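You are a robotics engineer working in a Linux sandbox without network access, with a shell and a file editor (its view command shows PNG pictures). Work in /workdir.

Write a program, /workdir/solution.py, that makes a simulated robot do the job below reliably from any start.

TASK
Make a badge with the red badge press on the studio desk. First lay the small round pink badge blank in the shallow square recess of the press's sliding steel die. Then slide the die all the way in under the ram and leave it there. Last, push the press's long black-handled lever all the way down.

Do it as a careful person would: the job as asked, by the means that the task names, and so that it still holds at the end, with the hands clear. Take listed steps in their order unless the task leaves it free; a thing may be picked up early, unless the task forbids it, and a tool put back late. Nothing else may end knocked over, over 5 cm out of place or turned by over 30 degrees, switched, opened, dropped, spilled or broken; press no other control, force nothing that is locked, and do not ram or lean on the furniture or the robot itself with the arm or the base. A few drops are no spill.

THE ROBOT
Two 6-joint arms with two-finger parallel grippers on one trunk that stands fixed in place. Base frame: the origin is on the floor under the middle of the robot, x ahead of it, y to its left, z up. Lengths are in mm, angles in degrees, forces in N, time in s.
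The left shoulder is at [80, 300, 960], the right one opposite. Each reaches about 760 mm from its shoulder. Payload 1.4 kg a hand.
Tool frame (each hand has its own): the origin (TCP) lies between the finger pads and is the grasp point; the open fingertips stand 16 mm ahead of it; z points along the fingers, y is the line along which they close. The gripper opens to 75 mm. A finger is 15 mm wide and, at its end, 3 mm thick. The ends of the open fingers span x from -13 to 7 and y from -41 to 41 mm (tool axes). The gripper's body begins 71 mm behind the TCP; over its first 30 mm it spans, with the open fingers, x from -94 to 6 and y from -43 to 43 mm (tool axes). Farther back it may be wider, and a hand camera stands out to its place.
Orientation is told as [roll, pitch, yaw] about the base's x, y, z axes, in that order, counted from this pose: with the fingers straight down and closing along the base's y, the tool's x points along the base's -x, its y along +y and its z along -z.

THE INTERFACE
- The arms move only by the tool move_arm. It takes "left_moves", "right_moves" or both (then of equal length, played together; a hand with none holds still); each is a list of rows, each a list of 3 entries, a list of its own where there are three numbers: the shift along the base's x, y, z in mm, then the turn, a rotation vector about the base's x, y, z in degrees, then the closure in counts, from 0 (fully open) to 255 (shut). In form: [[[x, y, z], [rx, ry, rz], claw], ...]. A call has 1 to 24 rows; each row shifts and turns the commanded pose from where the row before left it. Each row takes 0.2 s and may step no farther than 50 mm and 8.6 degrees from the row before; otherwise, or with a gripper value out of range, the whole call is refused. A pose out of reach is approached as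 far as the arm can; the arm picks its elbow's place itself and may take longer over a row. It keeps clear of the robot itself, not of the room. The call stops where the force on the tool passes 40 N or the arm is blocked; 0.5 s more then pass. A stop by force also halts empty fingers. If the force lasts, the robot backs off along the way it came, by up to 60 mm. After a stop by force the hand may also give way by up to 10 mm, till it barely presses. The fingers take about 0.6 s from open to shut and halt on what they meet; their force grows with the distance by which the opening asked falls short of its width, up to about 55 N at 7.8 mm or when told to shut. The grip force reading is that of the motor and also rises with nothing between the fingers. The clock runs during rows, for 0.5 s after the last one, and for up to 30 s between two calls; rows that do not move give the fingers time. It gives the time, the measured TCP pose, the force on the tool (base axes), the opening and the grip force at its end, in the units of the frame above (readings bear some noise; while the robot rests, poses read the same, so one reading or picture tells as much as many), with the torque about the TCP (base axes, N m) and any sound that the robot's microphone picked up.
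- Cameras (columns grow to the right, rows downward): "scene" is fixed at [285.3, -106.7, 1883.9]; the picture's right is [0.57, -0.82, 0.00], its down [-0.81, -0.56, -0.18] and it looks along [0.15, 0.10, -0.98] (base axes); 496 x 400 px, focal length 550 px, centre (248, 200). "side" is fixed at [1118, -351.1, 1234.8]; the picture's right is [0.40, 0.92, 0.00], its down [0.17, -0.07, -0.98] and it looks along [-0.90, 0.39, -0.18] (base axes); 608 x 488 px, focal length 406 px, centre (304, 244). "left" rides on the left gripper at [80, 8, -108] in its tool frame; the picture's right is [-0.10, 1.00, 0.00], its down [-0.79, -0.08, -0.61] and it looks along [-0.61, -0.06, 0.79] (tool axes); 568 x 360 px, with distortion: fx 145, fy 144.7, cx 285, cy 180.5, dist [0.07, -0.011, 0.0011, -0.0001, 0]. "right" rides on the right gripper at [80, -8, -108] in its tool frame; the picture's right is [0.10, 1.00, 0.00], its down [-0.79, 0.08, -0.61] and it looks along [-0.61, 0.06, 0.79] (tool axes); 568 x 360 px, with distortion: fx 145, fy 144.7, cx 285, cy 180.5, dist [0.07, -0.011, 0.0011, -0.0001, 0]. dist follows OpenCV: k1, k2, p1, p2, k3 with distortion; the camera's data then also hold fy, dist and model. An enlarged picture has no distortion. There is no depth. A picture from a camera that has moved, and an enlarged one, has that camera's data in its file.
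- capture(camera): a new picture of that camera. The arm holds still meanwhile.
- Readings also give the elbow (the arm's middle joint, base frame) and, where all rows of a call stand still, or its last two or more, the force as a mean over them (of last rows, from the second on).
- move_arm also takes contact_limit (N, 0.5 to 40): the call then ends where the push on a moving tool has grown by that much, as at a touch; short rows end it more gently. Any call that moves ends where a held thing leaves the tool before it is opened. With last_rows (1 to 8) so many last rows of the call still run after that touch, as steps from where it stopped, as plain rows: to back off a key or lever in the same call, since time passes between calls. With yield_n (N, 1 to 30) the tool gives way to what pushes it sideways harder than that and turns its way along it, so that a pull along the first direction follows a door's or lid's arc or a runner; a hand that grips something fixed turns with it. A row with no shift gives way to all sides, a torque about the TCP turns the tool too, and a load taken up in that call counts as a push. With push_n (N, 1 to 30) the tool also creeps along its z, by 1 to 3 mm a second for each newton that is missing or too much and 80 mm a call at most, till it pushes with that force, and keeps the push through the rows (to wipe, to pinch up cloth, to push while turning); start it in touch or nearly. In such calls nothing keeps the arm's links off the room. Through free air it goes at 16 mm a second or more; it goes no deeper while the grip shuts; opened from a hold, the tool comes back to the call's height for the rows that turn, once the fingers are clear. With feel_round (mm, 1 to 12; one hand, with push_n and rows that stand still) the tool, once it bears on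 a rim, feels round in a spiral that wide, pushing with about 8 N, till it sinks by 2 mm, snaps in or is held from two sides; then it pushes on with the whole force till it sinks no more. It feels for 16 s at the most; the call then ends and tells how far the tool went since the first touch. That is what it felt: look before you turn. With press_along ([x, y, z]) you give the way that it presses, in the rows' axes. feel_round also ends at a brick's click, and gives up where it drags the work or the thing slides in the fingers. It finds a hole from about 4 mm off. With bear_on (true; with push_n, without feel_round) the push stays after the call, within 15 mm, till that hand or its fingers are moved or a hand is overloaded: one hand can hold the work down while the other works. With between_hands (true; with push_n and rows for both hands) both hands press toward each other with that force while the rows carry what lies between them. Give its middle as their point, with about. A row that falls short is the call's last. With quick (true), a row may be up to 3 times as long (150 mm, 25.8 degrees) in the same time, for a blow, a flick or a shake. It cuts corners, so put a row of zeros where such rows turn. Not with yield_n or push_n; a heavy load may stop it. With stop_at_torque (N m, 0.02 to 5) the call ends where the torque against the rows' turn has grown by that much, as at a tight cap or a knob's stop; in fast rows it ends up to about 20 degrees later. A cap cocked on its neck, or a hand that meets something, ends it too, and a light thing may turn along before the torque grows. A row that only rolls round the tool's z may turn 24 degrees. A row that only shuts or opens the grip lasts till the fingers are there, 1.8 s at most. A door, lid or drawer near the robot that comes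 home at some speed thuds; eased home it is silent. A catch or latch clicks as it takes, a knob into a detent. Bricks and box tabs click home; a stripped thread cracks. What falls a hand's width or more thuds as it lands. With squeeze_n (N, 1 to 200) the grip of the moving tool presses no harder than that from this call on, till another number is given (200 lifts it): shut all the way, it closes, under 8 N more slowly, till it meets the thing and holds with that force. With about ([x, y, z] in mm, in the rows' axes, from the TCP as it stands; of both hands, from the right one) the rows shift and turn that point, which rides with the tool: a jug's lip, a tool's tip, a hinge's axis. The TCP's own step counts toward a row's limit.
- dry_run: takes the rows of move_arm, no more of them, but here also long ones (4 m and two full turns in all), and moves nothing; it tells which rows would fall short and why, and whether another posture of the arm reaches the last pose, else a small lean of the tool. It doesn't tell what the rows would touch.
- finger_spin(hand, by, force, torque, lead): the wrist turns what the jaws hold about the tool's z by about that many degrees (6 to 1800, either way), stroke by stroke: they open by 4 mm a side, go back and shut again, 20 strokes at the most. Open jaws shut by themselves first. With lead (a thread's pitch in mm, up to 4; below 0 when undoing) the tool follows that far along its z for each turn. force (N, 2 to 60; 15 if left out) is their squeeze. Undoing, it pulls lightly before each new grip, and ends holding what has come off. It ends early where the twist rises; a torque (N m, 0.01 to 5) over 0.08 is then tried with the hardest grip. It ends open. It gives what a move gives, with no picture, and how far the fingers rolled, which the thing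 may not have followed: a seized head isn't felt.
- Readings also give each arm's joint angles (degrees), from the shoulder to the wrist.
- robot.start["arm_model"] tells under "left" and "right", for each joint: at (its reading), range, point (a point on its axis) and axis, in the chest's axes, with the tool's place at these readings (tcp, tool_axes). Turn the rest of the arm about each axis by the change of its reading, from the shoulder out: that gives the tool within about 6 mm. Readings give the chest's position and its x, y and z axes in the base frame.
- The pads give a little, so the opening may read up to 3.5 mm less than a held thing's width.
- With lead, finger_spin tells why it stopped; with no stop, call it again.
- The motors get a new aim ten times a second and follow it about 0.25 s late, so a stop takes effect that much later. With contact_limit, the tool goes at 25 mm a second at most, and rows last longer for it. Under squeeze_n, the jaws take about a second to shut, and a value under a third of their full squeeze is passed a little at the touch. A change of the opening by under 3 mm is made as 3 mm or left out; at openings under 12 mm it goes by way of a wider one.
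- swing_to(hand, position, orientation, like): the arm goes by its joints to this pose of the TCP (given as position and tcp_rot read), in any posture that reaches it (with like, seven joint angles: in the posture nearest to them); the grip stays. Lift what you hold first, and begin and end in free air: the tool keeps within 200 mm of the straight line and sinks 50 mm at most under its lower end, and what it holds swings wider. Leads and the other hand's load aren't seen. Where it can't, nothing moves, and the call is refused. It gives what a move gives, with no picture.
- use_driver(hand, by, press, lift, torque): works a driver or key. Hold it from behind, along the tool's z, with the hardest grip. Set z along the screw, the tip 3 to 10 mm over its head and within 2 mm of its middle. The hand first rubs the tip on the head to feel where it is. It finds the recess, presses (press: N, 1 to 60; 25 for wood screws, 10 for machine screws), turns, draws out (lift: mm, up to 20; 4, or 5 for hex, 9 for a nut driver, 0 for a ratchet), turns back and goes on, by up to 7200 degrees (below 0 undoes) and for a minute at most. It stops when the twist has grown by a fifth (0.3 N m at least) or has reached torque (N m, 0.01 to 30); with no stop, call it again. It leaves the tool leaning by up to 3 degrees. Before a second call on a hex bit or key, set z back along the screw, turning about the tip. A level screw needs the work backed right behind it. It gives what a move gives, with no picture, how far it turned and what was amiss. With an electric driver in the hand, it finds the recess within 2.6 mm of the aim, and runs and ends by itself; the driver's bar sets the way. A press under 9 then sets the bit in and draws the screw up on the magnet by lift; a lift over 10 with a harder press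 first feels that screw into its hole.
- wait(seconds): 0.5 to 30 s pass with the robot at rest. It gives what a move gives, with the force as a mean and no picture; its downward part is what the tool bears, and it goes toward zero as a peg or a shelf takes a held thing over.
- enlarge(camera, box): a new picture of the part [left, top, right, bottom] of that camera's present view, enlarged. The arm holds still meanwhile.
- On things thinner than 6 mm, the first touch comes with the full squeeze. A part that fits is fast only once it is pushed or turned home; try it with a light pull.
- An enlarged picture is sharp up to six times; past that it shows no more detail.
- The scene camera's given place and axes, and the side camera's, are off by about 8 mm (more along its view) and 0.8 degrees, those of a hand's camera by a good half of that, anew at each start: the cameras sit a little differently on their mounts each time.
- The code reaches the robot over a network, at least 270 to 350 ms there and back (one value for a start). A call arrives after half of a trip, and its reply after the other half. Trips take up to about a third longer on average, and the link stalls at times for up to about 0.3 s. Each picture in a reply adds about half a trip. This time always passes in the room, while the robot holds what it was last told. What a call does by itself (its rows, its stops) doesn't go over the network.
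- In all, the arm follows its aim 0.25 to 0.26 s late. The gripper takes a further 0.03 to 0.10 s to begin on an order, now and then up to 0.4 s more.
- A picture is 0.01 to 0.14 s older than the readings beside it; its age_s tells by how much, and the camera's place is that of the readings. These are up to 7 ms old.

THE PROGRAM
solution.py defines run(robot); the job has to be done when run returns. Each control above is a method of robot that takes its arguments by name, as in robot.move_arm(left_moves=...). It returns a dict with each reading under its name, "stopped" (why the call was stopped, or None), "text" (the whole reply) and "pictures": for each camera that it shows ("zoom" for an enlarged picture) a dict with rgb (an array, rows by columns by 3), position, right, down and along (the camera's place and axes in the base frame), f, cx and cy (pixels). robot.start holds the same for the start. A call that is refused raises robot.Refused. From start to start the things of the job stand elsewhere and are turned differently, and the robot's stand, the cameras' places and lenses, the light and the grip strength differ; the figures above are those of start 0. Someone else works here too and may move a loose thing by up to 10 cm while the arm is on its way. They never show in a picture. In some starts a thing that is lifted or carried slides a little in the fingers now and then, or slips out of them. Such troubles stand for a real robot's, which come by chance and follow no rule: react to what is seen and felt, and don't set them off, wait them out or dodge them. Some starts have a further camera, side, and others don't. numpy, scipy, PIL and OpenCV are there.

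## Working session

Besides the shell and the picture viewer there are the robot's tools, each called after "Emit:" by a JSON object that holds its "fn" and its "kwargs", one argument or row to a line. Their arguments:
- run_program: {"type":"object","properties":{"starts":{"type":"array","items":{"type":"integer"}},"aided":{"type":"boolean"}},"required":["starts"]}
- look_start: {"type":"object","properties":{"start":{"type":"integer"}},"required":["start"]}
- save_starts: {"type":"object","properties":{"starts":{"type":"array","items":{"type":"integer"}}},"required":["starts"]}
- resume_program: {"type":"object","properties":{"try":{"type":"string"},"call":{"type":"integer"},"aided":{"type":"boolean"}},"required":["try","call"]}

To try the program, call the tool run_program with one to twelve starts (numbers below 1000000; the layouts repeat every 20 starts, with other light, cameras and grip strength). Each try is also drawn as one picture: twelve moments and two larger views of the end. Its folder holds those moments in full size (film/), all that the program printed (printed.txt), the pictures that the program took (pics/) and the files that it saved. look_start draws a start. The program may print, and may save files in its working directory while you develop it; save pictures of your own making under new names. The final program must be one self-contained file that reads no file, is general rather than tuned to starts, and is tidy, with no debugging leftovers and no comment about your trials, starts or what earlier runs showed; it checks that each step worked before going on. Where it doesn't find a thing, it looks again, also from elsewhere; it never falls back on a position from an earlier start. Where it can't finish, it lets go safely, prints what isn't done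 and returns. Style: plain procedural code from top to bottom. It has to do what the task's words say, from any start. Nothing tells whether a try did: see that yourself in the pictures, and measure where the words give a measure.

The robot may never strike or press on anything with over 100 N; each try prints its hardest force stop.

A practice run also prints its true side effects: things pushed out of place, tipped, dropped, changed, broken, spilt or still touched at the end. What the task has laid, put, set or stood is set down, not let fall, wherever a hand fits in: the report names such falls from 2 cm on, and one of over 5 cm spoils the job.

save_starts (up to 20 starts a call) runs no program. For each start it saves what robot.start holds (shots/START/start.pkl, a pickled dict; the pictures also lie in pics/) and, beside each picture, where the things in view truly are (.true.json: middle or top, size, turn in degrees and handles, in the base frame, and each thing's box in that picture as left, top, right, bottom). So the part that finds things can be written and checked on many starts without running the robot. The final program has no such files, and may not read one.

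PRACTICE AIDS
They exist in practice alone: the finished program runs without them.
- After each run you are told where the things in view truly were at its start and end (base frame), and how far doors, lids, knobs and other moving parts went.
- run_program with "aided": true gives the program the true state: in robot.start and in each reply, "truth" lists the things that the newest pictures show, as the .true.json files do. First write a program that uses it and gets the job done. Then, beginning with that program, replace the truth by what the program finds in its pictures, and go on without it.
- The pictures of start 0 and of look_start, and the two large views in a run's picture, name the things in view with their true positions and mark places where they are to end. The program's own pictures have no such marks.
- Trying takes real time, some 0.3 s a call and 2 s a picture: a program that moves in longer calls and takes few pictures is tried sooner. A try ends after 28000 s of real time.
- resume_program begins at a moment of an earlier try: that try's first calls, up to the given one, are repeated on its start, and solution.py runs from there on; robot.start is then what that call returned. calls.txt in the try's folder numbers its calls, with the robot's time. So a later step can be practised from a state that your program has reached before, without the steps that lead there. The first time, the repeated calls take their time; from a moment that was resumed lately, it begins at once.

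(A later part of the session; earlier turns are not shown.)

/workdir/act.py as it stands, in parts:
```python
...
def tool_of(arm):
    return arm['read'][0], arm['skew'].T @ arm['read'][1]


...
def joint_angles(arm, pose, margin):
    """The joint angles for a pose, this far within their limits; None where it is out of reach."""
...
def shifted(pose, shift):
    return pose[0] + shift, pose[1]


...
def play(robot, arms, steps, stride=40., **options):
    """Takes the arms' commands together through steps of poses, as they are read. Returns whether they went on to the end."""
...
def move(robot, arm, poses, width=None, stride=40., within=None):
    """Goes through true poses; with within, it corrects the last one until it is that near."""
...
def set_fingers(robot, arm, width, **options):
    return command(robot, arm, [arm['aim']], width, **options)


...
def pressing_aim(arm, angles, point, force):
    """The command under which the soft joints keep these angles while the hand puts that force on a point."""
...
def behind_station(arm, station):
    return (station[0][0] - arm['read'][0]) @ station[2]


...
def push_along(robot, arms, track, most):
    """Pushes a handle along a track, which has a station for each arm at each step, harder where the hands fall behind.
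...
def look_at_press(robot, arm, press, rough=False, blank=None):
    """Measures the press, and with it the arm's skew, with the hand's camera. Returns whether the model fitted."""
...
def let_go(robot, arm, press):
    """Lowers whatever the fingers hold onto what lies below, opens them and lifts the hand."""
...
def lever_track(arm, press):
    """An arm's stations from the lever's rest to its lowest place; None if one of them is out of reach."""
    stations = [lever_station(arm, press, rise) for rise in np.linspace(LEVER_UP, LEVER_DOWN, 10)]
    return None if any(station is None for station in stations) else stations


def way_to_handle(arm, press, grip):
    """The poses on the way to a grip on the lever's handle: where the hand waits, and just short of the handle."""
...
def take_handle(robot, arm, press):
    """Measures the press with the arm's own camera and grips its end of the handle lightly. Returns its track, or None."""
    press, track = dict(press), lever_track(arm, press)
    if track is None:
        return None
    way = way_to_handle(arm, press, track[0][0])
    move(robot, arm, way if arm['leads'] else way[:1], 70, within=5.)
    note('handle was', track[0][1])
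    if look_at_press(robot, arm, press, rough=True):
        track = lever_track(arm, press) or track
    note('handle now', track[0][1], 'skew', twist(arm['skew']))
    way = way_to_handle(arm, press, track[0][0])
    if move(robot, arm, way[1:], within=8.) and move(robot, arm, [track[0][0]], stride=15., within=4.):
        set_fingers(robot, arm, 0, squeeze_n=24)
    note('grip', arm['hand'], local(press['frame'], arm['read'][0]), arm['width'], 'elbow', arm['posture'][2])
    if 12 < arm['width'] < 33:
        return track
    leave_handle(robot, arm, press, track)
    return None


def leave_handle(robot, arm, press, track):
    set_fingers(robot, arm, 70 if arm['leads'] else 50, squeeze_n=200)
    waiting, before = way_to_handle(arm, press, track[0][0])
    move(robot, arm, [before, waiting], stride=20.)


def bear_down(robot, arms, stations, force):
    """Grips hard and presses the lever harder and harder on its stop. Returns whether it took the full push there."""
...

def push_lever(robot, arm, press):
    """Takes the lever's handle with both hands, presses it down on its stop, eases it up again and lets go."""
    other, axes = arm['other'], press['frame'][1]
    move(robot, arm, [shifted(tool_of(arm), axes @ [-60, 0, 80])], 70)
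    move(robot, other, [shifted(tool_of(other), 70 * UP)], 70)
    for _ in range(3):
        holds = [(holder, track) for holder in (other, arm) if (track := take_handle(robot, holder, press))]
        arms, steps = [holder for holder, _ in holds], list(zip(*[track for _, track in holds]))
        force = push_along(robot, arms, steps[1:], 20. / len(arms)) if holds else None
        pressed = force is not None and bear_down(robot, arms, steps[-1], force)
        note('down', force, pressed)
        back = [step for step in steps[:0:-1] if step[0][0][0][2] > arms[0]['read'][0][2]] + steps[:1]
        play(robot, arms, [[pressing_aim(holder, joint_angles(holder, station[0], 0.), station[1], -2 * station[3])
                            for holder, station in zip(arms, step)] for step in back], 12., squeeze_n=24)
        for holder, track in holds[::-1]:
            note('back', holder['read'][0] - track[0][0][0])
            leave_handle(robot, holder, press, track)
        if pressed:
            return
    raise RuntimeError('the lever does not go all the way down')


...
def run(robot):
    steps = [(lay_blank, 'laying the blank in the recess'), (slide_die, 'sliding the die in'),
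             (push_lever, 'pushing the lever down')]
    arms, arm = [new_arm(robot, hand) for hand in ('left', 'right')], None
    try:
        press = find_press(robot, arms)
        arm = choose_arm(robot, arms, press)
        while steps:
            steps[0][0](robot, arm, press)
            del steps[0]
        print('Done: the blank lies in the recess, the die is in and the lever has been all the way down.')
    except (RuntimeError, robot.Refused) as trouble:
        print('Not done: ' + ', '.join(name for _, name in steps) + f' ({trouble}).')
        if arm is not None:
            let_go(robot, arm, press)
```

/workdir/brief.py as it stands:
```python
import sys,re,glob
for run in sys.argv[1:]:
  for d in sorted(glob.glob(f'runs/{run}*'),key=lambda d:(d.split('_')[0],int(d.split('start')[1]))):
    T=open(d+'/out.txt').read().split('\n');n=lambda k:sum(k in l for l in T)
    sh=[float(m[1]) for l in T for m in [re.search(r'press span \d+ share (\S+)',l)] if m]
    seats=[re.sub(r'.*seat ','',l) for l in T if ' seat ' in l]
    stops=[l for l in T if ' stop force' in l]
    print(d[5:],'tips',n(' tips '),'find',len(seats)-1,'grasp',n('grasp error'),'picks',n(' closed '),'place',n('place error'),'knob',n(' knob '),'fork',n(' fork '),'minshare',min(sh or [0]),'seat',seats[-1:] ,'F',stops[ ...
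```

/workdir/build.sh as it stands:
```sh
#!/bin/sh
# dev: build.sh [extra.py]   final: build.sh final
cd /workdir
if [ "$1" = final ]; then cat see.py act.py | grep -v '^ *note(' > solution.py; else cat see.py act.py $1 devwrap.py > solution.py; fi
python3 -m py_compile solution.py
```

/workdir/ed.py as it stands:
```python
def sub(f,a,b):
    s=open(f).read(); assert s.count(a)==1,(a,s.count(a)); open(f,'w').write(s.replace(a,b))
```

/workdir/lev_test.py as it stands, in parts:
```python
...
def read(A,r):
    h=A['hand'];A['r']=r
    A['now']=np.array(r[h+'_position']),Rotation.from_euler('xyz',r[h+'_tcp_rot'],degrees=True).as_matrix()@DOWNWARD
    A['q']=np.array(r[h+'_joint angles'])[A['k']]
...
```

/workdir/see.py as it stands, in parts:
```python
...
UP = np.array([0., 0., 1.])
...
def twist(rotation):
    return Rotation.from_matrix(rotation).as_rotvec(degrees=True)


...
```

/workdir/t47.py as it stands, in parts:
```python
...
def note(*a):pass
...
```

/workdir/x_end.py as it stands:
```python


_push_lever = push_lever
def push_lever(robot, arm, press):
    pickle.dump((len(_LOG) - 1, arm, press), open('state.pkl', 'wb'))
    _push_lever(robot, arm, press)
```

```bash
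cd /workdir && cat > e3.py <<'E'
from ed import sub
sub('act.py', '''    way = way_to_handle(arm, press, track[0][0])
    move(robot, arm, way if arm['leads'] else way[:1], 70, within=5.)
    note('handle was', track[0][1])
    if look_at_press(robot, arm, press, rough=True):
        track = lever_track(arm, press) or track
    note('handle now', track[0][1], 'skew', twist(arm['skew']))
    way = way_to_handle(arm, press, track[0][0])
    if move(robot, arm, way[1:], within=8.) and move(robot, arm, [track[0][0]], stride=15., within=4.):
''', '''    waiting = way_to_handle(arm, press, track[0][0])[0]
    note('handle was', track[0][1])
    for aside in ([0, 0, 0], [-30, 40 * arm['side'], -30]):
        move(robot, arm, [shifted(waiting, press['frame'][1] @ aside)], 70, within=8.)
        if look_at_press(robot, arm, press, rough=True):
            track = lever_track(arm, press) or track
            break
    note('handle now', track[0][1], 'skew', twist(arm['skew']))
    before = way_to_handle(arm, press, track[0][0])[1]
    if move(robot, arm, [before], within=8.) and move(robot, arm, [track[0][0]], stride=15., within=4.):
''')
sub('act.py', '''def push_lever(robot, arm, press):
    """Takes the lever's handle with both hands, presses it down on its stop, eases it up again and lets go."""
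    other, axes = arm['other'], press['frame'][1]
    move(robot, arm, [shifted(tool_of(arm), axes @ [-60, 0, 80])], 70)
    move(robot, other, [shifted(tool_of(other), 70 * UP)], 70)
    for _ in range(3):
        holds = [(holder, track) for holder in (other, arm) if (track := take_handle(robot, holder, press))]
        arms, steps = [holder for holder, _ in holds], list(zip(*[track for _, track in holds]))
        force = push_along(robot, arms, steps[1:], 20. / len(arms)) if holds else None
        pressed = force is not None and bear_down(robot, arms, steps[-1], force)
        note('down', force, pressed)
        back = [step for step in steps[:0:-1] if step[0][0][0][2] > arms[0]['read'][0][2]] + steps[:1]
        play(robot, arms, [[pressing_aim(holder, joint_angles(holder, station[0], 0.), station[1], -2 * station[3])
                            for holder, station in zip(arms, step)] for step in back], 12., squeeze_n=24)
        for holder, track in holds[::-1]:
            note('back', holder['read'][0] - track[0][0][0])
            leave_handle(robot, holder, press, track)
        if pressed:
            return
    raise RuntimeError('the lever does not go all the way down')
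''', '''def work_lever(robot, arms, tracks):
    """Takes the held lever down, presses it on its stop and eases it up again. Returns whether it took the full push."""
    steps = list(zip(*tracks))
    force = push_along(robot, arms, steps[1:], 20. / len(arms))
    pressed = force is not None and bear_down(robot, arms, steps[-1], force)
    note('down', force, pressed)
    above = [step for step in steps[:0:-1] if behind_station(arms[0], step[0]) < 0]
    aims = [[pressing_aim(arm, joint_angles(arm, pose, 0.), point, -2 * thrust)
             for arm, (pose, point, _, thrust) in zip(arms, step)] for step in above + steps[:1]]
    play(robot, arms, aims, 12., squeeze_n=24)
    return pressed


def push_lever(robot, arm, press):
    """Works the lever with both hands, since one soft arm alone is too weak for the crimp, and lets go of it."""
    other = arm['other']
    move(robot, arm, [shifted(tool_of(arm), press['frame'][1] @ [-60, 0, 80])], 70)
    move(robot, other, [shifted(tool_of(other), 70 * UP)], 70)
    for _ in range(3):
        grips = [(holder, take_handle(robot, holder, press)) for holder in (other, arm)]
        holds = [(holder, track) for holder, track in grips if track is not None]
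        pressed = len(holds) > 0 and work_lever(robot, *zip(*holds))
        for holder, track in holds[::-1]:
            note('back', holder['read'][0] - track[0][0][0])
            leave_handle(robot, holder, press, track)
        if pressed:
            return
    raise RuntimeError('the lever was not felt to take the full push at its lowest place')
''')
sub('act.py', '''        if arm is not None:
            let_go(robot, arm, press)''', '''        if arm is not None:
            set_fingers(robot, arm['other'], 70)
            let_go(robot, arm, press)''')
E
python3 e3.py && ./build.sh x_end.py
```

```text
(no output)
```

Emit:
{"fn": "run_program", "kwargs": {
  "starts": [401,403,405,406,407,408,409,410,411,422],
  "aided": true
}}

```text
start 401: the program ran to its end; ended at 210 s after 123 calls; force stops 0; side effects: none; picture: runs/061_start401/film.png
truly, at the start (base frame, mm): badge blank middle [431.0, 168.0, 747.0], turned 110.0 degrees; badge press die cup top [467.0, -42.0, 782.0], turned -135.0 degrees; badge press die middle [463.0, -39.0, 774.0], slid to 0.0 (shut 0.0, open 115.0); badge press lever middle [522.0, -98.0, 1084.0], turned to -0.0 degrees (shut 0.0, open 55.0); badge press ram middle [548.0, -124.0, 845.0], slid to 0.0 (shut 0.0, open 29.0); badge press middle [523.0, -99.0, 840.0], turned -135.0 degrees; plectrum middle [319.0, -91.0, 746.0], turned -135.0 degrees; near monitor speaker middle [764.0, 315.0, 960.0], turned -14.0 degrees; speaker wedge middle [757.0, 289.0, 781.0], turned -14.0 degrees; space bar middle [732.0, -439.0, 764.0], slid to -0.0 (shut 0.0, open 2.0); keyboard pitch wheel middle [716.0, -21.0, 804.0], turned to -0.0 degrees (shut -40.0, open 40.0); d two key middle [761.0,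 -81.0, 798.0], slid to -0.0 (shut 0.0, open 9.0); keyboard modulation wheel middle [731.0, -35.0, 804.0], turned to -0.0 degrees (shut -40.0, open 40.0); c two key middle [748.0, -58.0, 798.0], slid to -0.0 (shut 0.0, open 9.0); e two key middle [784.0, -93.0, 798.0], slid to -0.0 (shut 0.0, open 9.0)
truly, at the end (base frame, mm): badge blank middle [-22592.0, -58725.0, -99998.0], turned 114.0 degrees; badge press die cup top [548.0, -124.0, 782.0], turned -135.0 degrees; badge press die middle [545.0, -120.0, 774.0], slid to 115.0 (shut 0.0, open 115.0); badge press lever middle [522.0, -98.0, 1084.0], turned to -0.0 degrees (shut 0.0, open 55.0); badge press ram middle [548.0, -124.0, 845.0], slid to 0.0 (shut 0.0, open 29.0); plectrum middle [319.0, -91.0, 746.0], turned -135.0 degrees; badge press middle [523.0, -99.0, 840.0], turned -135.0 degrees; keyboard pitch wheel middle [716.0, -21.0, 804.0], turned to -0.0 degrees (shut -40.0, open 40.0); keyboard modulation wheel middle [731.0, -35.0, 804.0], turned to -0.0 degrees (shut -40.0, open 40.0); c two key middle [748.0, -58.0, 798.0], slid to -0.0 (shut 0.0, open 9.0); near monitor speaker middle [764.0, 315.0, 960.0], turned -14.0 degrees; d two key middle [761.0, -81.0, 798.0], slid to -0.0 (shut 0.0, open 9.0); c sharp two key middle [780.0, -46.0, 804.0], slid to -0.0 (shut 0.0, open 9.0)
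truly, parts that move: badge press die slides from 0 (shut) to 115 (open) mm: 0 at the start, 0 to 115 on the way, 115 at the end; badge press lever turns from 0 (shut) to 55 (open) degrees: -0 at the start, -0 to 51.3 on the way, -0 at the end; badge press ram slides from 0 (shut) to 29 (open) mm: 0 at the start, 0 to 27 on the way, 0 at the end; space bar slides from 0 (shut) to 2 (open) mm: -0 at the start, -0 to -0 on the way, -0 at the end; keyboard pitch wheel turns from -40 (shut) to 40 (open) degrees: -0 at the start, -0 to -0 on the way, -0 at the end; d two key slides from 0 (shut) to 9 (open) mm: -0 at the start, -0 to -0 on the way, -0 at the end; keyboard modulation wheel turns from -40 (shut) to 40 (open) degrees: -0 at the start, -0 to -0 on the way, -0 at the end; c two key slides from 0 (shut) to 9 (open) mm: -0 at the start, -0 to -0 on the way, -0 at the end
Done: the blank lies in the recess, the die is in and the lever has been all the way down.

start 403: the program ran to its end; ended at 202 s after 127 calls; force stops 0; side effects: none; picture: runs/061_start403/film.png
truly, at the start (base frame, mm): badge blank middle [530.0, 60.0, 747.0], turned -81.0 degrees; badge press die cup top [502.0, -78.0, 782.0], turned -135.0 degrees; badge press die middle [499.0, -75.0, 774.0], slid to 0.0 (shut 0.0, open 115.0); badge press lever middle [558.0, -133.0, 1084.0], turned to -0.0 degrees (shut 0.0, open 55.0); plectrum middle [354.0, -126.0, 746.0], turned -135.0 degrees; badge press ram middle [583.0, -159.0, 845.0], slid to 0.0 (shut 0.0, open 29.0); badge press middle [559.0, -134.0, 840.0], turned -135.0 degrees; near monitor speaker middle [799.0, 279.0, 960.0], turned -14.0 degrees; speaker wedge middle [793.0, 254.0, 781.0],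 turned -14.0 degrees; keyboard pitch wheel middle [752.0, -56.0, 804.0], turned to -0.0 degrees (shut -40.0, open 40.0); keyboard modulation wheel middle [767.0, -71.0, 804.0], turned to -0.0 degrees (shut -40.0, open 40.0); c two key middle [784.0, -93.0, 798.0], slid to -0.0 (shut 0.0, open 9.0); d two key middle [796.0, -116.0, 798.0], slid to -0.0 (shut 0.0, open 9.0)
truly, at the end (base frame, mm): badge blank middle [-22557.0, -58761.0, -99998.0], turned -119.0 degrees; badge press die cup top [583.0, -159.0, 782.0], turned -135.0 degrees; badge press die middle [580.0, -156.0, 774.0], slid to 115.0 (shut 0.0, open 115.0); badge press lever middle [558.0, -133.0, 1084.0], turned to -0.0 degrees (shut 0.0, open 55.0); badge press ram middle [583.0, -159.0, 845.0], slid to 0.0 (shut 0.0, open 29.0); plectrum middle [354.0, -126.0, 746.0], turned -135.0 degrees; badge press middle [559.0, -134.0, 840.0], turned -135.0 degrees; keyboard pitch wheel middle [752.0, -56.0, 804.0], turned to -0.0 degrees (shut -40.0, open 40.0); keyboard modulation wheel middle [767.0, -71.0, 804.0], turned to -0.0 degrees (shut -40.0, open 40.0); c two key middle [784.0, -93.0, 798.0], slid to -0.0 (shut 0.0, open 9.0); d two key middle [796.0, -116.0, 798.0], slid to -0.0 (shut 0.0, open 9.0); c sharp two key middle [815.0, -81.0, 804.0], slid to -0.0 (shut 0.0, open 9.0); near monitor speaker middle [799.0, 279.0, 960.0], turned -14.0 degrees
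truly, parts that move: badge press die slides from 0 (shut) to 115 (open) mm: 0 at the start, 0 to 115 on the way, 115 at the end; badge press lever turns from 0 (shut) to 55 (open) degrees: -0 at the start, -0 to 51.3 on the way, -0 at the end; badge press ram slides from 0 (shut) to 29 (open) mm: 0 at the start, 0 to 27 on the way, 0 at the end; keyboard pitch wheel turns from -40 (shut) to 40 (open) degrees: -0 at the start, -0 to -0 on the way, -0 at the end; keyboard modulation wheel turns from -40 (shut) to 40 (open) degrees: -0 at the start, -0 to -0 on the way, -0 at the end; c two key slides from 0 (shut) to 9 (open) mm: -0 at the start, -0 to -0 on the way, -0 at the end; d two key slides from 0 (shut) to 9 (open) mm: -0 at the start, -0 to -0 on the way, -0 at the end; c sharp two key slides from 0 (shut) to 9 (open) mm: -0 at the start, -0 to -0 on the way, -0 at the end
Done: the blank lies in the recess, the die is in and the lever has been all the way down.

start 405: the program ran to its end; ended at 182 s after 107 calls; force stops 0; side effects: none; picture: runs/061_start405/film.png
truly, at the start (base frame, mm): badge blank middle [549.0, 150.0, 747.0], turned -34.0 degrees; badge press die cup top [502.0, -78.0, 782.0], turned -135.0 degrees; badge press die middle [499.0, -75.0, 774.0], slid to 0.0 (shut 0.0, open 115.0); badge press lever middle [558.0, -133.0, 1084.0], turned to -0.0 degrees (shut 0.0, open 55.0); plectrum middle [354.0, -126.0, 746.0], turned -135.0 degrees; badge press ram middle [583.0, -159.0, 845.0], slid to 0.0 (shut 0.0, open 29.0); badge press middle [559.0, -134.0, 840.0], turned -135.0 degrees; near monitor speaker middle [799.0, 279.0, 960.0], turned -14.0 degrees; speaker wedge middle [793.0, 254.0,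 781.0], turned -14.0 degrees; space bar middle [768.0, -474.0, 764.0], slid to -0.0 (shut 0.0, open 2.0); keyboard pitch wheel middle [752.0, -56.0, 804.0], turned to -0.0 degrees (shut -40.0, open 40.0); keyboard modulation wheel middle [767.0, -71.0, 804.0], turned to -0.0 degrees (shut -40.0, open 40.0); c two key middle [784.0, -93.0, 798.0], slid to -0.0 (shut 0.0, open 9.0); d two key middle [796.0, -116.0, 798.0], slid to -0.0 (shut 0.0, open 9.0)
truly, at the end (base frame, mm): badge blank middle [-22557.0, -58761.0, -99998.0], turned -82.0 degrees; badge press die cup top [583.0, -159.0, 782.0], turned -135.0 degrees; badge press die middle [580.0, -156.0, 774.0], slid to 115.0 (shut 0.0, open 115.0); badge press lever middle [558.0, -133.0, 1084.0], turned to -0.0 degrees (shut 0.0, open 55.0); plectrum middle [354.0, -126.0, 746.0], turned -135.0 degrees; badge press ram middle [583.0, -159.0, 845.0], slid to 0.0 (shut 0.0, open 29.0); badge press middle [559.0, -134.0, 840.0], turned -135.0 degrees; keyboard pitch wheel middle [752.0, -56.0, 804.0], turned to -0.0 degrees (shut -40.0, open 40.0); keyboard modulation wheel middle [767.0, -71.0, 804.0], turned to -0.0 degrees (shut -40.0, open 40.0); c two key middle [784.0, -93.0, 798.0], slid to -0.0 (shut 0.0, open 9.0); d two key middle [796.0, -116.0, 798.0], slid to -0.0 (shut 0.0, open 9.0); c sharp two key middle [815.0, -81.0, 804.0], slid to -0.0 (shut 0.0, open 9.0); near monitor speaker middle [799.0, 279.0, 960.0], turned -14.0 degrees
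truly, parts that move: badge press die slides from 0 (shut) to 115 (open) mm: 0 at the start, 0 to 115 on the way, 115 at the end; badge press lever turns from 0 (shut) to 55 (open) degrees: -0 at the start, -0 to 51.3 on the way, -0 at the end; badge press ram slides from 0 (shut) to 29 (open) mm: 0 at the start, 0 to 27 on the way, 0 at the end; space bar slides from 0 (shut) to 2 (open) mm: -0 at the start, -0 to -0 on the way, -0 at the end; keyboard pitch wheel turns from -40 (shut) to 40 (open) degrees: -0 at the start, -0 to -0 on the way, -0 at the end; keyboard modulation wheel turns from -40 (shut) to 40 (open) degrees: -0 at the start, -0 to -0 on the way, -0 at the end; c two key slides from 0 (shut) to 9 (open) mm: -0 at the start, -0 to -0 on the way, -0 at the end; d two key slides from 0 (shut) to 9 (open) mm: -0 at the start, -0 to -0 on the way, -0 at the end
Done: the blank lies in the recess, the die is in and the lever has been all the way down.

start 406: the program ran to its end; ended at 305 s after 204 calls; force stops 0; side effects: none; picture: runs/061_start406/film.png
truly, at the start (base frame, mm): badge blank middle [583.0, 89.0, 747.0], turned -159.0 degrees; badge press die cup top [537.0, -113.0, 782.0], turned -135.0 degrees; badge press die middle [534.0, -110.0, 774.0], slid to 0.0 (shut 0.0, open 115.0); badge press lever middle [593.0, -169.0, 1084.0], turned to -0.0 degrees (shut 0.0, open 55.0); plectrum middle [389.0, -162.0, 746.0], turned -135.0 degrees; badge press ram middle [619.0, -194.0, 845.0], slid to 0.0 (shut 0.0, open 29.0); badge press middle [594.0, -170.0, 840.0], turned -135.0 degrees; near monitor speaker middle [834.0, 244.0, 960.0], turned -14.0 degrees; keyboard pitch wheel middle [787.0, -91.0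, 804.0], turned to -0.0 degrees (shut -40.0, open 40.0)
truly, at the end (base frame, mm): badge blank middle [-22521.0, -58796.0, -99998.0], turned 164.0 degrees; badge press die cup top [618.0, -194.0, 782.0], turned -135.0 degrees; badge press die middle [615.0, -191.0, 774.0], slid to 115.0 (shut 0.0, open 115.0); badge press lever middle [593.0, -168.0, 1084.0], turned to -0.0 degrees (shut 0.0, open 55.0); badge press ram middle [618.0, -194.0, 845.0], slid to 0.0 (shut 0.0, open 29.0); plectrum middle [389.0, -162.0, 746.0], turned -135.0 degrees; badge press middle [594.0, -169.0, 840.0], turned -135.0 degrees; keyboard pitch wheel middle [787.0, -91.0, 804.0], turned to -0.0 degrees (shut -40.0, open 40.0); keyboard modulation wheel middle [802.0, -106.0, 804.0], turned to -0.0 degrees (shut -40.0, open 40.0); c two key middle [819.0, -129.0, 798.0], slid to -0.0 (shut 0.0, open 9.0); d two key middle [832.0, -152.0, 798.0], slid to -0.0 (shut 0.0, open 9.0); c sharp two key middle [850.0, -116.0, 804.0], slid to -0.0 (shut 0.0, open 9.0); near monitor speaker middle [834.0, 244.0, 960.0], turned -14.0 degrees
truly, parts that move: badge press die slides from 0 (shut) to 115 (open) mm: 0 at the start, 0 to 115 on the way, 115 at the end; badge press lever turns from 0 (shut) to 55 (open) degrees: -0 at the start, -0 to 51.3 on the way, -0 at the end; badge press ram slides from 0 (shut) to 29 (open) mm: 0 at the start, 0 to 27 on the way, 0 at the end; keyboard pitch wheel turns from -40 (shut) to 40 (open) degrees: -0 at the start, -0 to -0 on the way, -0 at the end; keyboard modulation wheel turns from -40 (shut) to 40 (open) degrees: -0 at the start, -0 to -0 on the way, -0 at the end; c two key slides from 0 (shut) to 9 (open) mm: -0 at the start, -0 to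 -0 on the way, -0 at the end; d two key slides from 0 (shut) to 9 (open) mm: -0 at the start, -0 to -0 on the way, -0 at the end; c sharp two key slides from 0 (shut) to 9 (open) mm: -0 at the start, -0 to -0 on the way, -0 at the end
Done: the blank lies in the recess, the die is in and the lever has been all the way down.

start 407: the program ran to its end; ended at 173 s after 108 calls; force stops 0; side effects: none; picture: runs/061_start407/film.png
truly, at the start (base frame, mm): badge blank middle [556.0, 105.0, 747.0], turned -167.0 degrees; badge press die cup top [467.0, -113.0, 782.0], turned -135.0 degrees; badge press die middle [463.0, -110.0, 774.0], slid to 0.0 (shut 0.0, open 115.0); badge press lever middle [522.0, -169.0, 1084.0], turned to -0.0 degrees (shut 0.0, open 55.0); badge press ram middle [548.0, -194.0, 845.0], slid to 0.0 (shut 0.0, open 29.0); badge press middle [523.0, -170.0, 840.0], turned -135.0 degrees; plectrum middle [319.0, -162.0, 746.0], turned -135.0 degrees; near monitor speaker middle [764.0, 244.0, 960.0], turned -14.0 degrees; speaker wedge middle [757.0, 218.0, 781.0], turned -14.0 degrees; keyboard pitch wheel middle [716.0, -91.0, 804.0], turned to -0.0 degrees (shut -40.0, open 40.0); keyboard modulation wheel middle [731.0, -106.0, 804.0], turned to -0.0 degrees (shut -40.0, open 40.0); c two key middle [748.0, -129.0, 798.0], slid to -0.0 (shut 0.0, open 9.0); d two key middle [761.0, -152.0, 798.0], slid to -0.0 (shut 0.0, open 9.0); e two key middle [784.0, -164.0, 798.0], slid to -0.0 (shut 0.0, open 9.0); f two key middle [798.0, -178.0, 798.0], slid to -0.0 (shut 0.0, open 9.0); c sharp two key middle [780.0, -116.0, 804.0], slid to -0.0 (shut 0.0, open 9.0)
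truly, at the end (base frame, mm): badge blank middle [-22592.0, -58796.0, -99998.0], turned 155.0 degrees; badge press die cup top [548.0, -194.0, 782.0], turned -135.0 degrees; badge press die middle [545.0, -191.0, 774.0], slid to 115.0 (shut 0.0, open 115.0); badge press lever middle [522.0, -169.0, 1084.0], turned to -0.0 degrees (shut 0.0, open 55.0); badge press ram middle [548.0, -194.0, 845.0], slid to 0.0 (shut 0.0, open 29.0); plectrum middle [319.0, -162.0, 746.0], turned -135.0 degrees; badge press middle [523.0, -170.0, 840.0], turned -135.0 degrees; keyboard pitch wheel middle [716.0, -91.0, 804.0], turned to -0.0 degrees (shut -40.0, open 40.0); keyboard modulation wheel middle [731.0, -106.0, 804.0], turned to -0.0 degrees (shut -40.0, open 40.0); c two key middle [748.0, -129.0, 798.0], slid to -0.0 (shut 0.0, open 9.0); d two key middle [761.0, -152.0, 798.0], slid to -0.0 (shut 0.0, open 9.0); c sharp two key middle [780.0, -116.0, 804.0], slid to -0.0 (shut 0.0, open 9.0); near monitor speaker middle [764.0, 244.0, 960.0], turned -14.0 degrees
truly, parts that move: badge press die slides from 0 (shut) to 115 (open) mm: 0 at the start, 0 to 115 on the way, 115 at the end; badge press lever turns from 0 (shut) to 55 (open) degrees: -0 at the start, -0 to 51.3 on the way, -0 at the end; badge press ram slides from 0 (shut) to 29 (open) mm: 0 at the start, 0 to 27 on the way, 0 at the end; keyboard pitch wheel turns from -40 (shut) to 40 (open) degrees: -0 at the start, -0 to -0 on the way, -0 at the end; keyboard modulation wheel turns from -40 (shut) to 40 (open) degrees: -0 at the start, -0 to -0 on the way, -0 at the end; c two key slides from 0 (shut) to 9 (open) mm: -0 at the start, -0 to -0 on the way, -0 at the end; d two key slides from 0 (shut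) to 9 (open) mm: -0 at the start, -0 to -0 on the way, -0 at the end; e two key slides from 0 (shut) to 9 (open) mm: -0 at the start, -0 to -0 on the way, -0 at the end
Done: the blank lies in the recess, the die is in and the lever has been all the way down.

start 408: the program ran to its end; ended at 216 s after 136 calls; force stops 0; side effects: none; picture: runs/061_start408/film.png
truly, at the start (base frame, mm): badge blank middle [468.0, -18.0, 747.0], turned -36.0 degrees; badge press die cup top [502.0, -148.0, 782.0], turned -135.0 degrees; badge press die middle [499.0, -145.0, 774.0], slid to 0.0 (shut 0.0, open 115.0); badge press lever middle [558.0, -204.0, 1084.0], turned to -0.0 degrees (shut 0.0, open 55.0); plectrum middle [354.0, -197.0, 746.0], turned -135.0 degrees; badge press ram middle [583.0, -230.0, 845.0], slid to 0.0 (shut 0.0, open 29.0); badge press middle [559.0, -205.0, 840.0], turned -135.0 degrees; keyboard pitch wheel middle [752.0, -127.0, 804.0], turned to -0.0 degrees (shut -40.0, open 40.0); keyboard modulation wheel middle [767.0, -141.0, 804.0], turned to -0.0 degrees (shut -40.0, open 40.0); c two key middle [784.0, -164.0, 798.0], slid to -0.0 (shut 0.0, open 9.0); near monitor speaker middle [799.0, 209.0, 960.0], turned -14.0 degrees; d two key middle [796.0, -187.0, 798.0], slid to -0.0 (shut 0.0, open 9.0); speaker wedge middle [793.0, 183.0, 781.0], turned -14.0 degrees; e two key middle [819.0, -199.0, 798.0], slid to -0.0 (shut 0.0, open 9.0); c sharp two key middle [815.0, -152.0, 804.0], slid to -0.0 (shut 0.0, open 9.0)
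truly, at the end (base frame, mm): badge blank middle [-22557.0, -58831.0, -99998.0], turned -51.0 degrees; badge press die cup top [583.0, -229.0, 782.0], turned -135.0 degrees; badge press die middle [580.0, -226.0, 774.0], slid to 115.0 (shut 0.0, open 115.0); badge press lever middle [558.0, -204.0, 1084.0], turned to -0.0 degrees (shut 0.0, open 55.0); badge press ram middle [583.0, -229.0, 845.0], slid to 0.0 (shut 0.0, open 29.0); plectrum middle [354.0, -197.0, 746.0], turned -135.0 degrees; badge press middle [558.0, -205.0, 840.0], turned -135.0 degrees; keyboard pitch wheel middle [752.0, -127.0, 804.0], turned to -0.0 degrees (shut -40.0, open 40.0); keyboard modulation wheel middle [767.0, -141.0, 804.0], turned to -0.0 degrees (shut -40.0, open 40.0); c two key middle [784.0, -164.0, 798.0], slid to -0.0 (shut 0.0, open 9.0); d two key middle [796.0, -187.0, 798.0], slid to -0.0 (shut 0.0, open 9.0); c sharp two key middle [815.0, -152.0, 804.0], slid to -0.0 (shut 0.0, open 9.0); near monitor speaker middle [799.0, 209.0, 960.0], turned -14.0 degrees
truly, parts that move: badge press die slides from 0 (shut) to 115 (open) mm: 0 at the start, 0 to 115 on the way, 115 at the end; badge press lever turns from 0 (shut) to 55 (open) degrees: -0 at the start, -0 to 51.3 on the way, -0 at the end; badge press ram slides from 0 (shut) to 29 (open) mm: 0 at the start, 0 to 27 on the way, 0 at the end; keyboard pitch wheel turns from -40 (shut) to 40 (open) degrees: -0 at the start, -0 to -0 on the way, -0 at the end; keyboard modulation wheel turns from -40 (shut) to 40 (open) degrees: -0 at the start, -0 to -0 on the way, -0 at the end; c two key slides from 0 (shut) to 9 (open) mm: -0 at the start, -0 to -0 on the way, -0 at the end; d two key slides from 0 (shut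) to 9 (open) mm: -0 at the start, -0 to -0 on the way, -0 at the end; e two key slides from 0 (shut) to 9 (open) mm: -0 at the start, -0 to -0 on the way, -0 at the end
Done: the blank lies in the recess, the die is in and the lever has been all the way down.

start 409: the program ran to its end; ended at 212 s after 128 calls; force stops 0; side effects: none; picture: runs/061_start409/film.png
truly, at the start (base frame, mm): badge blank middle [508.0, 69.0, 747.0], turned -28.0 degrees; badge press die cup top [502.0, -148.0, 782.0], turned -135.0 degrees; badge press die middle [499.0, -145.0, 774.0], slid to 0.0 (shut 0.0, open 115.0); badge press lever middle [558.0, -204.0, 1084.0], turned to -0.0 degrees (shut 0.0, open 55.0); plectrum middle [354.0, -197.0, 746.0], turned -135.0 degrees; badge press ram middle [583.0, -230.0, 845.0], slid to 0.0 (shut 0.0, open 29.0); badge press middle [559.0, -205.0, 840.0], turned -135.0 degrees; keyboard pitch wheel middle [752.0, -127.0, 804.0], turned to -0.0 degrees (shut -40.0, open 40.0); keyboard modulation wheel middle [767.0, -141.0, 804.0], turned to -0.0 degrees (shut -40.0, open 40.0); near monitor speaker middle [799.0, 209.0, 960.0], turned -14.0 degrees; c two key middle [784.0, -164.0, 798.0], slid to -0.0 (shut 0.0, open 9.0); d two key middle [796.0, -187.0, 798.0], slid to -0.0 (shut 0.0, open 9.0); speaker wedge middle [793.0, 183.0, 781.0], turned -14.0 degrees; e two key middle [819.0, -199.0, 798.0], slid to -0.0 (shut 0.0, open 9.0)
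truly, at the end (base frame, mm): badge blank middle [-22557.0, -58831.0, -99998.0], turned -53.0 degrees; badge press die cup top [583.0, -230.0, 782.0], turned -135.0 degrees; badge press die middle [580.0, -227.0, 774.0], slid to 115.0 (shut 0.0, open 115.0); badge press lever middle [558.0, -204.0, 1084.0], turned to -0.0 degrees (shut 0.0, open 55.0); badge press ram middle [583.0, -230.0, 845.0], slid to 0.0 (shut 0.0, open 29.0); plectrum middle [354.0, -197.0, 746.0], turned -135.0 degrees; badge press middle [559.0, -205.0, 840.0], turned -135.0 degrees; keyboard pitch wheel middle [752.0, -127.0, 804.0], turned to -0.0 degrees (shut -40.0, open 40.0); keyboard modulation wheel middle [767.0, -141.0, 804.0], turned to -0.0 degrees (shut -40.0, open 40.0); c two key middle [784.0, -164.0, 798.0], slid to -0.0 (shut 0.0, open 9.0); d two key middle [796.0, -187.0, 798.0], slid to -0.0 (shut 0.0, open 9.0); c sharp two key middle [815.0, -152.0, 804.0], slid to -0.0 (shut 0.0, open 9.0); near monitor speaker middle [799.0, 209.0, 960.0], turned -14.0 degrees
truly, parts that move: badge press die slides from 0 (shut) to 115 (open) mm: 0 at the start, 0 to 115 on the way, 115 at the end; badge press lever turns from 0 (shut) to 55 (open) degrees: -0 at the start, -0 to 51.3 on the way, -0 at the end; badge press ram slides from 0 (shut) to 29 (open) mm: 0 at the start, 0 to 27 on the way, 0 at the end; keyboard pitch wheel turns from -40 (shut) to 40 (open) degrees: -0 at the start, -0 to -0 on the way, -0 at the end; keyboard modulation wheel turns from -40 (shut) to 40 (open) degrees: -0 at the start, -0 to -0 on the way, -0 at the end; c two key slides from 0 (shut) to 9 (open) mm: -0 at the start, -0 to -0 on the way, -0 at the end; d two key slides from 0 (shut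) to 9 (open) mm: -0 at the start, -0 to -0 on the way, -0 at the end; e two key slides from 0 (shut) to 9 (open) mm: -0 at the start, -0 to -0 on the way, -0 at the end
Done: the blank lies in the recess, the die is in and the lever has been all the way down.

start 410: the program ran to its end; ended at 203 s after 121 calls; force stops 0; side effects: none; picture: runs/061_start410/film.png
truly, at the start (base frame, mm): badge blank middle [441.0, 123.0, 747.0], turned -159.0 degrees; badge press die cup top [502.0, -78.0, 782.0], turned -135.0 degrees; badge press die middle [499.0, -75.0, 774.0], slid to 0.0 (shut 0.0, open 115.0); badge press lever middle [558.0, -133.0, 1084.0], turned to -0.0 degrees (shut 0.0, open 55.0); plectrum middle [354.0, -126.0, 746.0], turned -135.0 degrees; badge press ram middle [583.0, -159.0, 845.0], slid to 0.0 (shut 0.0, open 29.0); badge press middle [559.0, -134.0, 840.0], turned -135.0 degrees; near monitor speaker middle [799.0, 279.0, 960.0], turned -14.0 degrees; speaker wedge middle [793.0, 254.0, 781.0], turned -14.0 degrees; keyboard pitch wheel middle [752.0, -56.0, 804.0], turned to -0.0 degrees (shut -40.0, open 40.0); keyboard modulation wheel middle [767.0, -71.0, 804.0], turned to -0.0 degrees (shut -40.0, open 40.0); c two key middle [784.0, -93.0, 798.0], slid to -0.0 (shut 0.0, open 9.0); d two key middle [796.0, -116.0, 798.0], slid to -0.0 (shut 0.0, open 9.0)
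truly, at the end (base frame, mm): badge blank middle [-22557.0, -58761.0, -99998.0], turned 166.0 degrees; badge press die cup top [583.0, -159.0, 782.0], turned -135.0 degrees; badge press die middle [580.0, -156.0, 774.0], slid to 115.0 (shut 0.0, open 115.0); badge press lever middle [558.0, -133.0, 1084.0], turned to -0.0 degrees (shut 0.0, open 55.0); badge press ram middle [583.0, -159.0, 845.0], slid to 0.0 (shut 0.0, open 29.0); plectrum middle [354.0, -126.0, 746.0], turned -135.0 degrees; badge press middle [559.0, -134.0, 840.0], turned -135.0 degrees; keyboard pitch wheel middle [752.0, -56.0, 804.0], turned to -0.0 degrees (shut -40.0, open 40.0); keyboard modulation wheel middle [767.0, -71.0, 804.0], turned to -0.0 degrees (shut -40.0, open 40.0); c two key middle [784.0, -93.0, 798.0], slid to -0.0 (shut 0.0, open 9.0); d two key middle [796.0, -116.0, 798.0], slid to -0.0 (shut 0.0, open 9.0); c sharp two key middle [815.0, -81.0, 804.0], slid to -0.0 (shut 0.0, open 9.0); near monitor speaker middle [799.0, 279.0, 960.0], turned -14.0 degrees
truly, parts that move: badge press die slides from 0 (shut) to 115 (open) mm: 0 at the start, 0 to 115 on the way, 115 at the end; badge press lever turns from 0 (shut) to 55 (open) degrees: -0 at the start, -0 to 51.3 on the way, -0 at the end; badge press ram slides from 0 (shut) to 29 (open) mm: 0 at the start, 0 to 27 on the way, 0 at the end; keyboard pitch wheel turns from -40 (shut) to 40 (open) degrees: -0 at the start, -0 to -0 on the way, -0 at the end; keyboard modulation wheel turns from -40 (shut) to 40 (open) degrees: -0 at the start, -0 to -0 on the way, -0 at the end; c two key slides from 0 (shut) to 9 (open) mm: -0 at the start, -0 to -0 on the way, -0 at the end; d two key slides from 0 (shut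) to 9 (open) mm: -0 at the start, -0 to -0 on the way, -0 at the end; c sharp two key slides from 0 (shut) to 9 (open) mm: -0 at the start, -0 to -0 on the way, -0 at the end
Done: the blank lies in the recess, the die is in and the lever has been all the way down.

start 411: the program ran to its end; ended at 209 s after 132 calls; force stops 0; side effects: none; picture: runs/061_start411/film.png
truly, at the start (base frame, mm): badge blank middle [628.0, 181.0, 747.0], turned 128.0 degrees; badge press die cup top [573.0, -78.0, 782.0], turned -135.0 degrees; badge press die middle [570.0, -75.0, 774.0], slid to 0.0 (shut 0.0, open 115.0); badge press lever middle [628.0, -133.0, 1084.0], turned to -0.0 degrees (shut 0.0, open 55.0); plectrum middle [425.0, -126.0, 746.0], turned -135.0 degrees; badge press ram middle [654.0, -159.0, 845.0], slid to 0.0 (shut 0.0, open 29.0); badge press middle [629.0, -134.0, 840.0], turned -135.0 degrees
truly, at the end (base frame, mm): badge blank middle [-22486.0, -58761.0, -99998.0], turned 74.0 degrees; badge press die cup top [654.0, -159.0, 782.0], turned -135.0 degrees; badge press die middle [651.0, -156.0, 774.0], slid to 115.0 (shut 0.0, open 115.0); badge press lever middle [629.0, -134.0, 1084.0], turned to -0.0 degrees (shut 0.0, open 55.0); badge press ram middle [654.0, -159.0, 845.0], slid to 0.0 (shut 0.0, open 29.0); plectrum middle [425.0, -126.0, 746.0], turned -135.0 degrees; badge press middle [629.0, -134.0, 840.0], turned -135.0 degrees; keyboard pitch wheel middle [822.0, -56.0, 804.0], turned to -0.0 degrees (shut -40.0, open 40.0); keyboard modulation wheel middle [837.0, -71.0, 804.0], turned to -0.0 degrees (shut -40.0, open 40.0); c two key middle [855.0, -93.0, 798.0], slid to -0.0 (shut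 0.0, open 9.0); d two key middle [867.0, -116.0, 798.0], slid to -0.0 (shut 0.0, open 9.0); c sharp two key middle [886.0, -81.0, 804.0], slid to -0.0 (shut 0.0, open 9.0); d sharp two key middle [902.0, -98.0, 804.0], slid to -0.0 (shut 0.0, open 9.0); near monitor speaker middle [870.0, 279.0, 960.0], turned -14.0 degrees; e two key middle [890.0, -129.0, 798.0], slid to -0.0 (shut 0.0, open 9.0)
truly, parts that move: badge press die slides from 0 (shut) to 115 (open) mm: 0 at the start, 0 to 115 on the way, 115 at the end; badge press lever turns from 0 (shut) to 55 (open) degrees: -0 at the start, -0 to 51.3 on the way, -0 at the end; badge press ram slides from 0 (shut) to 29 (open) mm: 0 at the start, 0 to 27 on the way, 0 at the end; keyboard pitch wheel turns from -40 (shut) to 40 (open) degrees: -0 at the start, -0 to -0 on the way, -0 at the end; keyboard modulation wheel turns from -40 (shut) to 40 (open) degrees: -0 at the start, -0 to -0 on the way, -0 at the end; c two key slides from 0 (shut) to 9 (open) mm: -0 at the start, -0 to -0 on the way, -0 at the end; d two key slides from 0 (shut) to 9 (open) mm: -0 at the start, -0 to -0 on the way, -0 at the end; c sharp two key slides from 0 (shut) to 9 (open) mm: -0 at the start, -0 to -0 on the way, -0 at the end
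Done: the blank lies in the recess, the die is in and the lever has been all the way down.

start 422: the program ran to its end; ended at 170 s after 100 calls; force stops 0; side effects: none; picture: runs/061_start422/film.png
truly, at the start (base frame, mm): badge blank middle [405.0, 434.0, 747.0], turned 153.0 degrees; badge press die cup top [360.0, 300.0, 782.0], turned -90.0 degrees; badge press die middle [355.0, 300.0, 774.0], slid to 0.0 (shut 0.0, open 115.0); badge press lever middle [439.0, 300.0, 1084.0], turned to -0.0 degrees (shut 0.0, open 55.0); plectrum middle [290.0, 161.0, 746.0], turned -90.0 degrees; badge press ram middle [475.0, 300.0, 845.0], slid to 0.0 (shut 0.0, open 29.0); badge press middle [440.0, 300.0, 840.0], turned -90.0 degrees; keyboard pitch wheel middle [521.0, 492.0, 804.0], turned to -0.0 degrees (shut -40.0, open 40.0); keyboard modulation wheel middle [542.0, 492.0, 804.0], turned to -0.0 degrees (shut -40.0, open 40.0); c two key middle [570.0, 488.0, 798.0], slid to -0.0 (shut 0.0, open 9.0); d two key middle [595.0, 481.0, 798.0], slid to -0.0 (shut 0.0, open 9.0); c sharp two key middle [584.0, 519.0, 804.0], slid to -0.0 (shut 0.0, open 9.0); e two key middle [620.0, 488.0, 798.0], slid to -0.0 (shut 0.0, open 9.0); d sharp two key middle [607.0, 519.0, 804.0], slid to -0.0 (shut 0.0, open 9.0); f two key middle [641.0, 488.0, 798.0], slid to -0.0 (shut 0.0, open 9.0); g two key middle [666.0, 481.0, 798.0], slid to -0.0 (shut 0.0, open 9.0)
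truly, at the end (base frame, mm): badge blank middle [25550.0, -57500.0, -99998.0], turned 110.0 degrees; badge press die cup top [475.0, 300.0, 782.0], turned -90.0 degrees; badge press die middle [470.0, 300.0, 774.0], slid to 115.0 (shut 0.0, open 115.0); badge press lever middle [439.0, 300.0, 1084.0], turned to -0.0 degrees (shut 0.0, open 55.0); badge press ram middle [475.0, 300.0, 845.0], slid to 0.0 (shut 0.0, open 29.0); plectrum middle [290.0, 161.0, 746.0], turned -90.0 degrees; badge press middle [440.0, 300.0, 840.0], turned -90.0 degrees; keyboard pitch wheel middle [521.0, 492.0, 804.0], turned to -0.0 degrees (shut -40.0, open 40.0); keyboard modulation wheel middle [542.0, 492.0, 804.0], turned to -0.0 degrees (shut -40.0, open 40.0); c two key middle [570.0, 488.0, 798.0], slid to -0.0 (shut 0.0, open 9.0); d two key middle [595.0, 481.0, 798.0], slid to -0.0 (shut 0.0, open 9.0); near monitor speaker middle [317.0, 762.0, 960.0], turned 31.0 degrees; c sharp two key middle [584.0, 519.0, 804.0], slid to -0.0 (shut 0.0, open 9.0)
truly, parts that move: badge press die slides from 0 (shut) to 115 (open) mm: 0 at the start, 0 to 115 on the way, 115 at the end; badge press lever turns from 0 (shut) to 55 (open) degrees: -0 at the start, -0 to 51.3 on the way, -0 at the end; badge press ram slides from 0 (shut) to 29 (open) mm: 0 at the start, 0 to 27 on the way, 0 at the end; keyboard pitch wheel turns from -40 (shut) to 40 (open) degrees: -0 at the start, -0 to -0 on the way, -0 at the end; keyboard modulation wheel turns from -40 (shut) to 40 (open) degrees: -0 at the start, -0 to -0 on the way, -0 at the end; c two key slides from 0 (shut) to 9 (open) mm: -0 at the start, -0 to -0 on the way, -0 at the end; d two key slides from 0 (shut) to 9 (open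) mm: -0 at the start, -0 to -0 on the way, -0 at the end; c sharp two key slides from 0 (shut) to 9 (open) mm: -0 at the start, -0 to -0 on the way, -0 at the end
Done: the blank lies in the recess, the die is in and the lever has been all the way down.
```

```bash
cd /workdir && cp act.py act_v9.py && cp see.py see_v9.py && cat > t51.py <<'E'
import sys,glob,re
for d in sorted(sum([glob.glob(f'runs/{a}*') for a in sys.argv[1:]],[])):
    try: T=open(d+'/out.txt').read().split('\n')
    except Exception: continue
    out=[];shares=[];f=False;bear=[]
    for l in T:
        if 'handle was' in l: f=True
        if f and 'press span' in l: shares.append(l.split('share')[1].split()[0])
        if 'handle now' in l: f=False; out.append('look '+','.join(shares)); shares=[]
        if ' grip ' in l: out.append(l.split()[2][0]+' w'+l.split()[-3][:4])
        if ' bear ' in l: p=l.split(); bear.append((float(p[3])+(float(p[4]) if p[4][0]!='[' else 0),l))
        if re.match(r'#\d+ down',l):
            if bear:
                z=re.findall(r'\[\S+ \S+ (\S+)\]',bear[-1][1]); out.append('felt %.0f z %s'%(max(b[0] for b in bear),z))
            out.append(l.split()[-1]); bear=[]
        if '!!' in l: out.append('!!'+l.split()[0]+l.split("['")[1][:45])
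    print(d[5:],'|'.join(out))
E
python3 t51.py 061; python3 brief.py 061_start406 | cut -c1-400
```

```text
061_start401 look 0.73|r w30.4|look 0.87|l w21.8|!!#86stopped in row 1 (right hand): the held thing|False|look 0.71|r w22.7|look 0.91|l w22.1|felt 47 z ['-24.62', '-17.13']|True
061_start403 look 0.46,0.97|r w23.6|look 0.93|l w21.7|felt 48 z ['-12.60', '-18.33']|True
061_start405 look 0.30,0.98|r w23.4|look 0.98|l w21.8|felt 46 z ['-30.64', '-21.81']|True
061_start406 look 0.98|r w23.2|look 0.92|l w21.4|felt 41 z ['-29.06', '-13.95']|True
061_start407 look 0.89|r w23.8|look 0.96|l w21.2|felt 48 z ['-18.11', '-19.11']|True
061_start408 !!#31stopped in row 9 (left hand): the held thing |look 0.98|r w22.5|look 0.86|l w21.8|felt 51 z ['-27.90', '-17.87']|True
061_start409 !!#31stopped in row 1 (left hand): the held thing |look 0.98|r w23.5|look 0.93|l w21.8|felt 44 z ['-31.55', '-20.04']|True
061_start410 look 0.98|r w23.2|look 0.98|l w21.9|felt 48 z ['-27.46', '-19.32']|True
061_start411 look 0.92|r w23.9|look 0.88|l w21.6|felt 43 z ['-13.64', '-18.63']|True
061_start422 look 0.86|r w25.4|look 0.80|l w21.1|felt 39 z ['-11.17', '-18.80']|True
061_start406 tips 4 find 2 grasp 5 picks 2 place 21 knob 1 fork 0 minshare 0.85 seat ['[0.56 -0.14 0.70] tilt 0.13'] F ['9.01', '2.16']
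```

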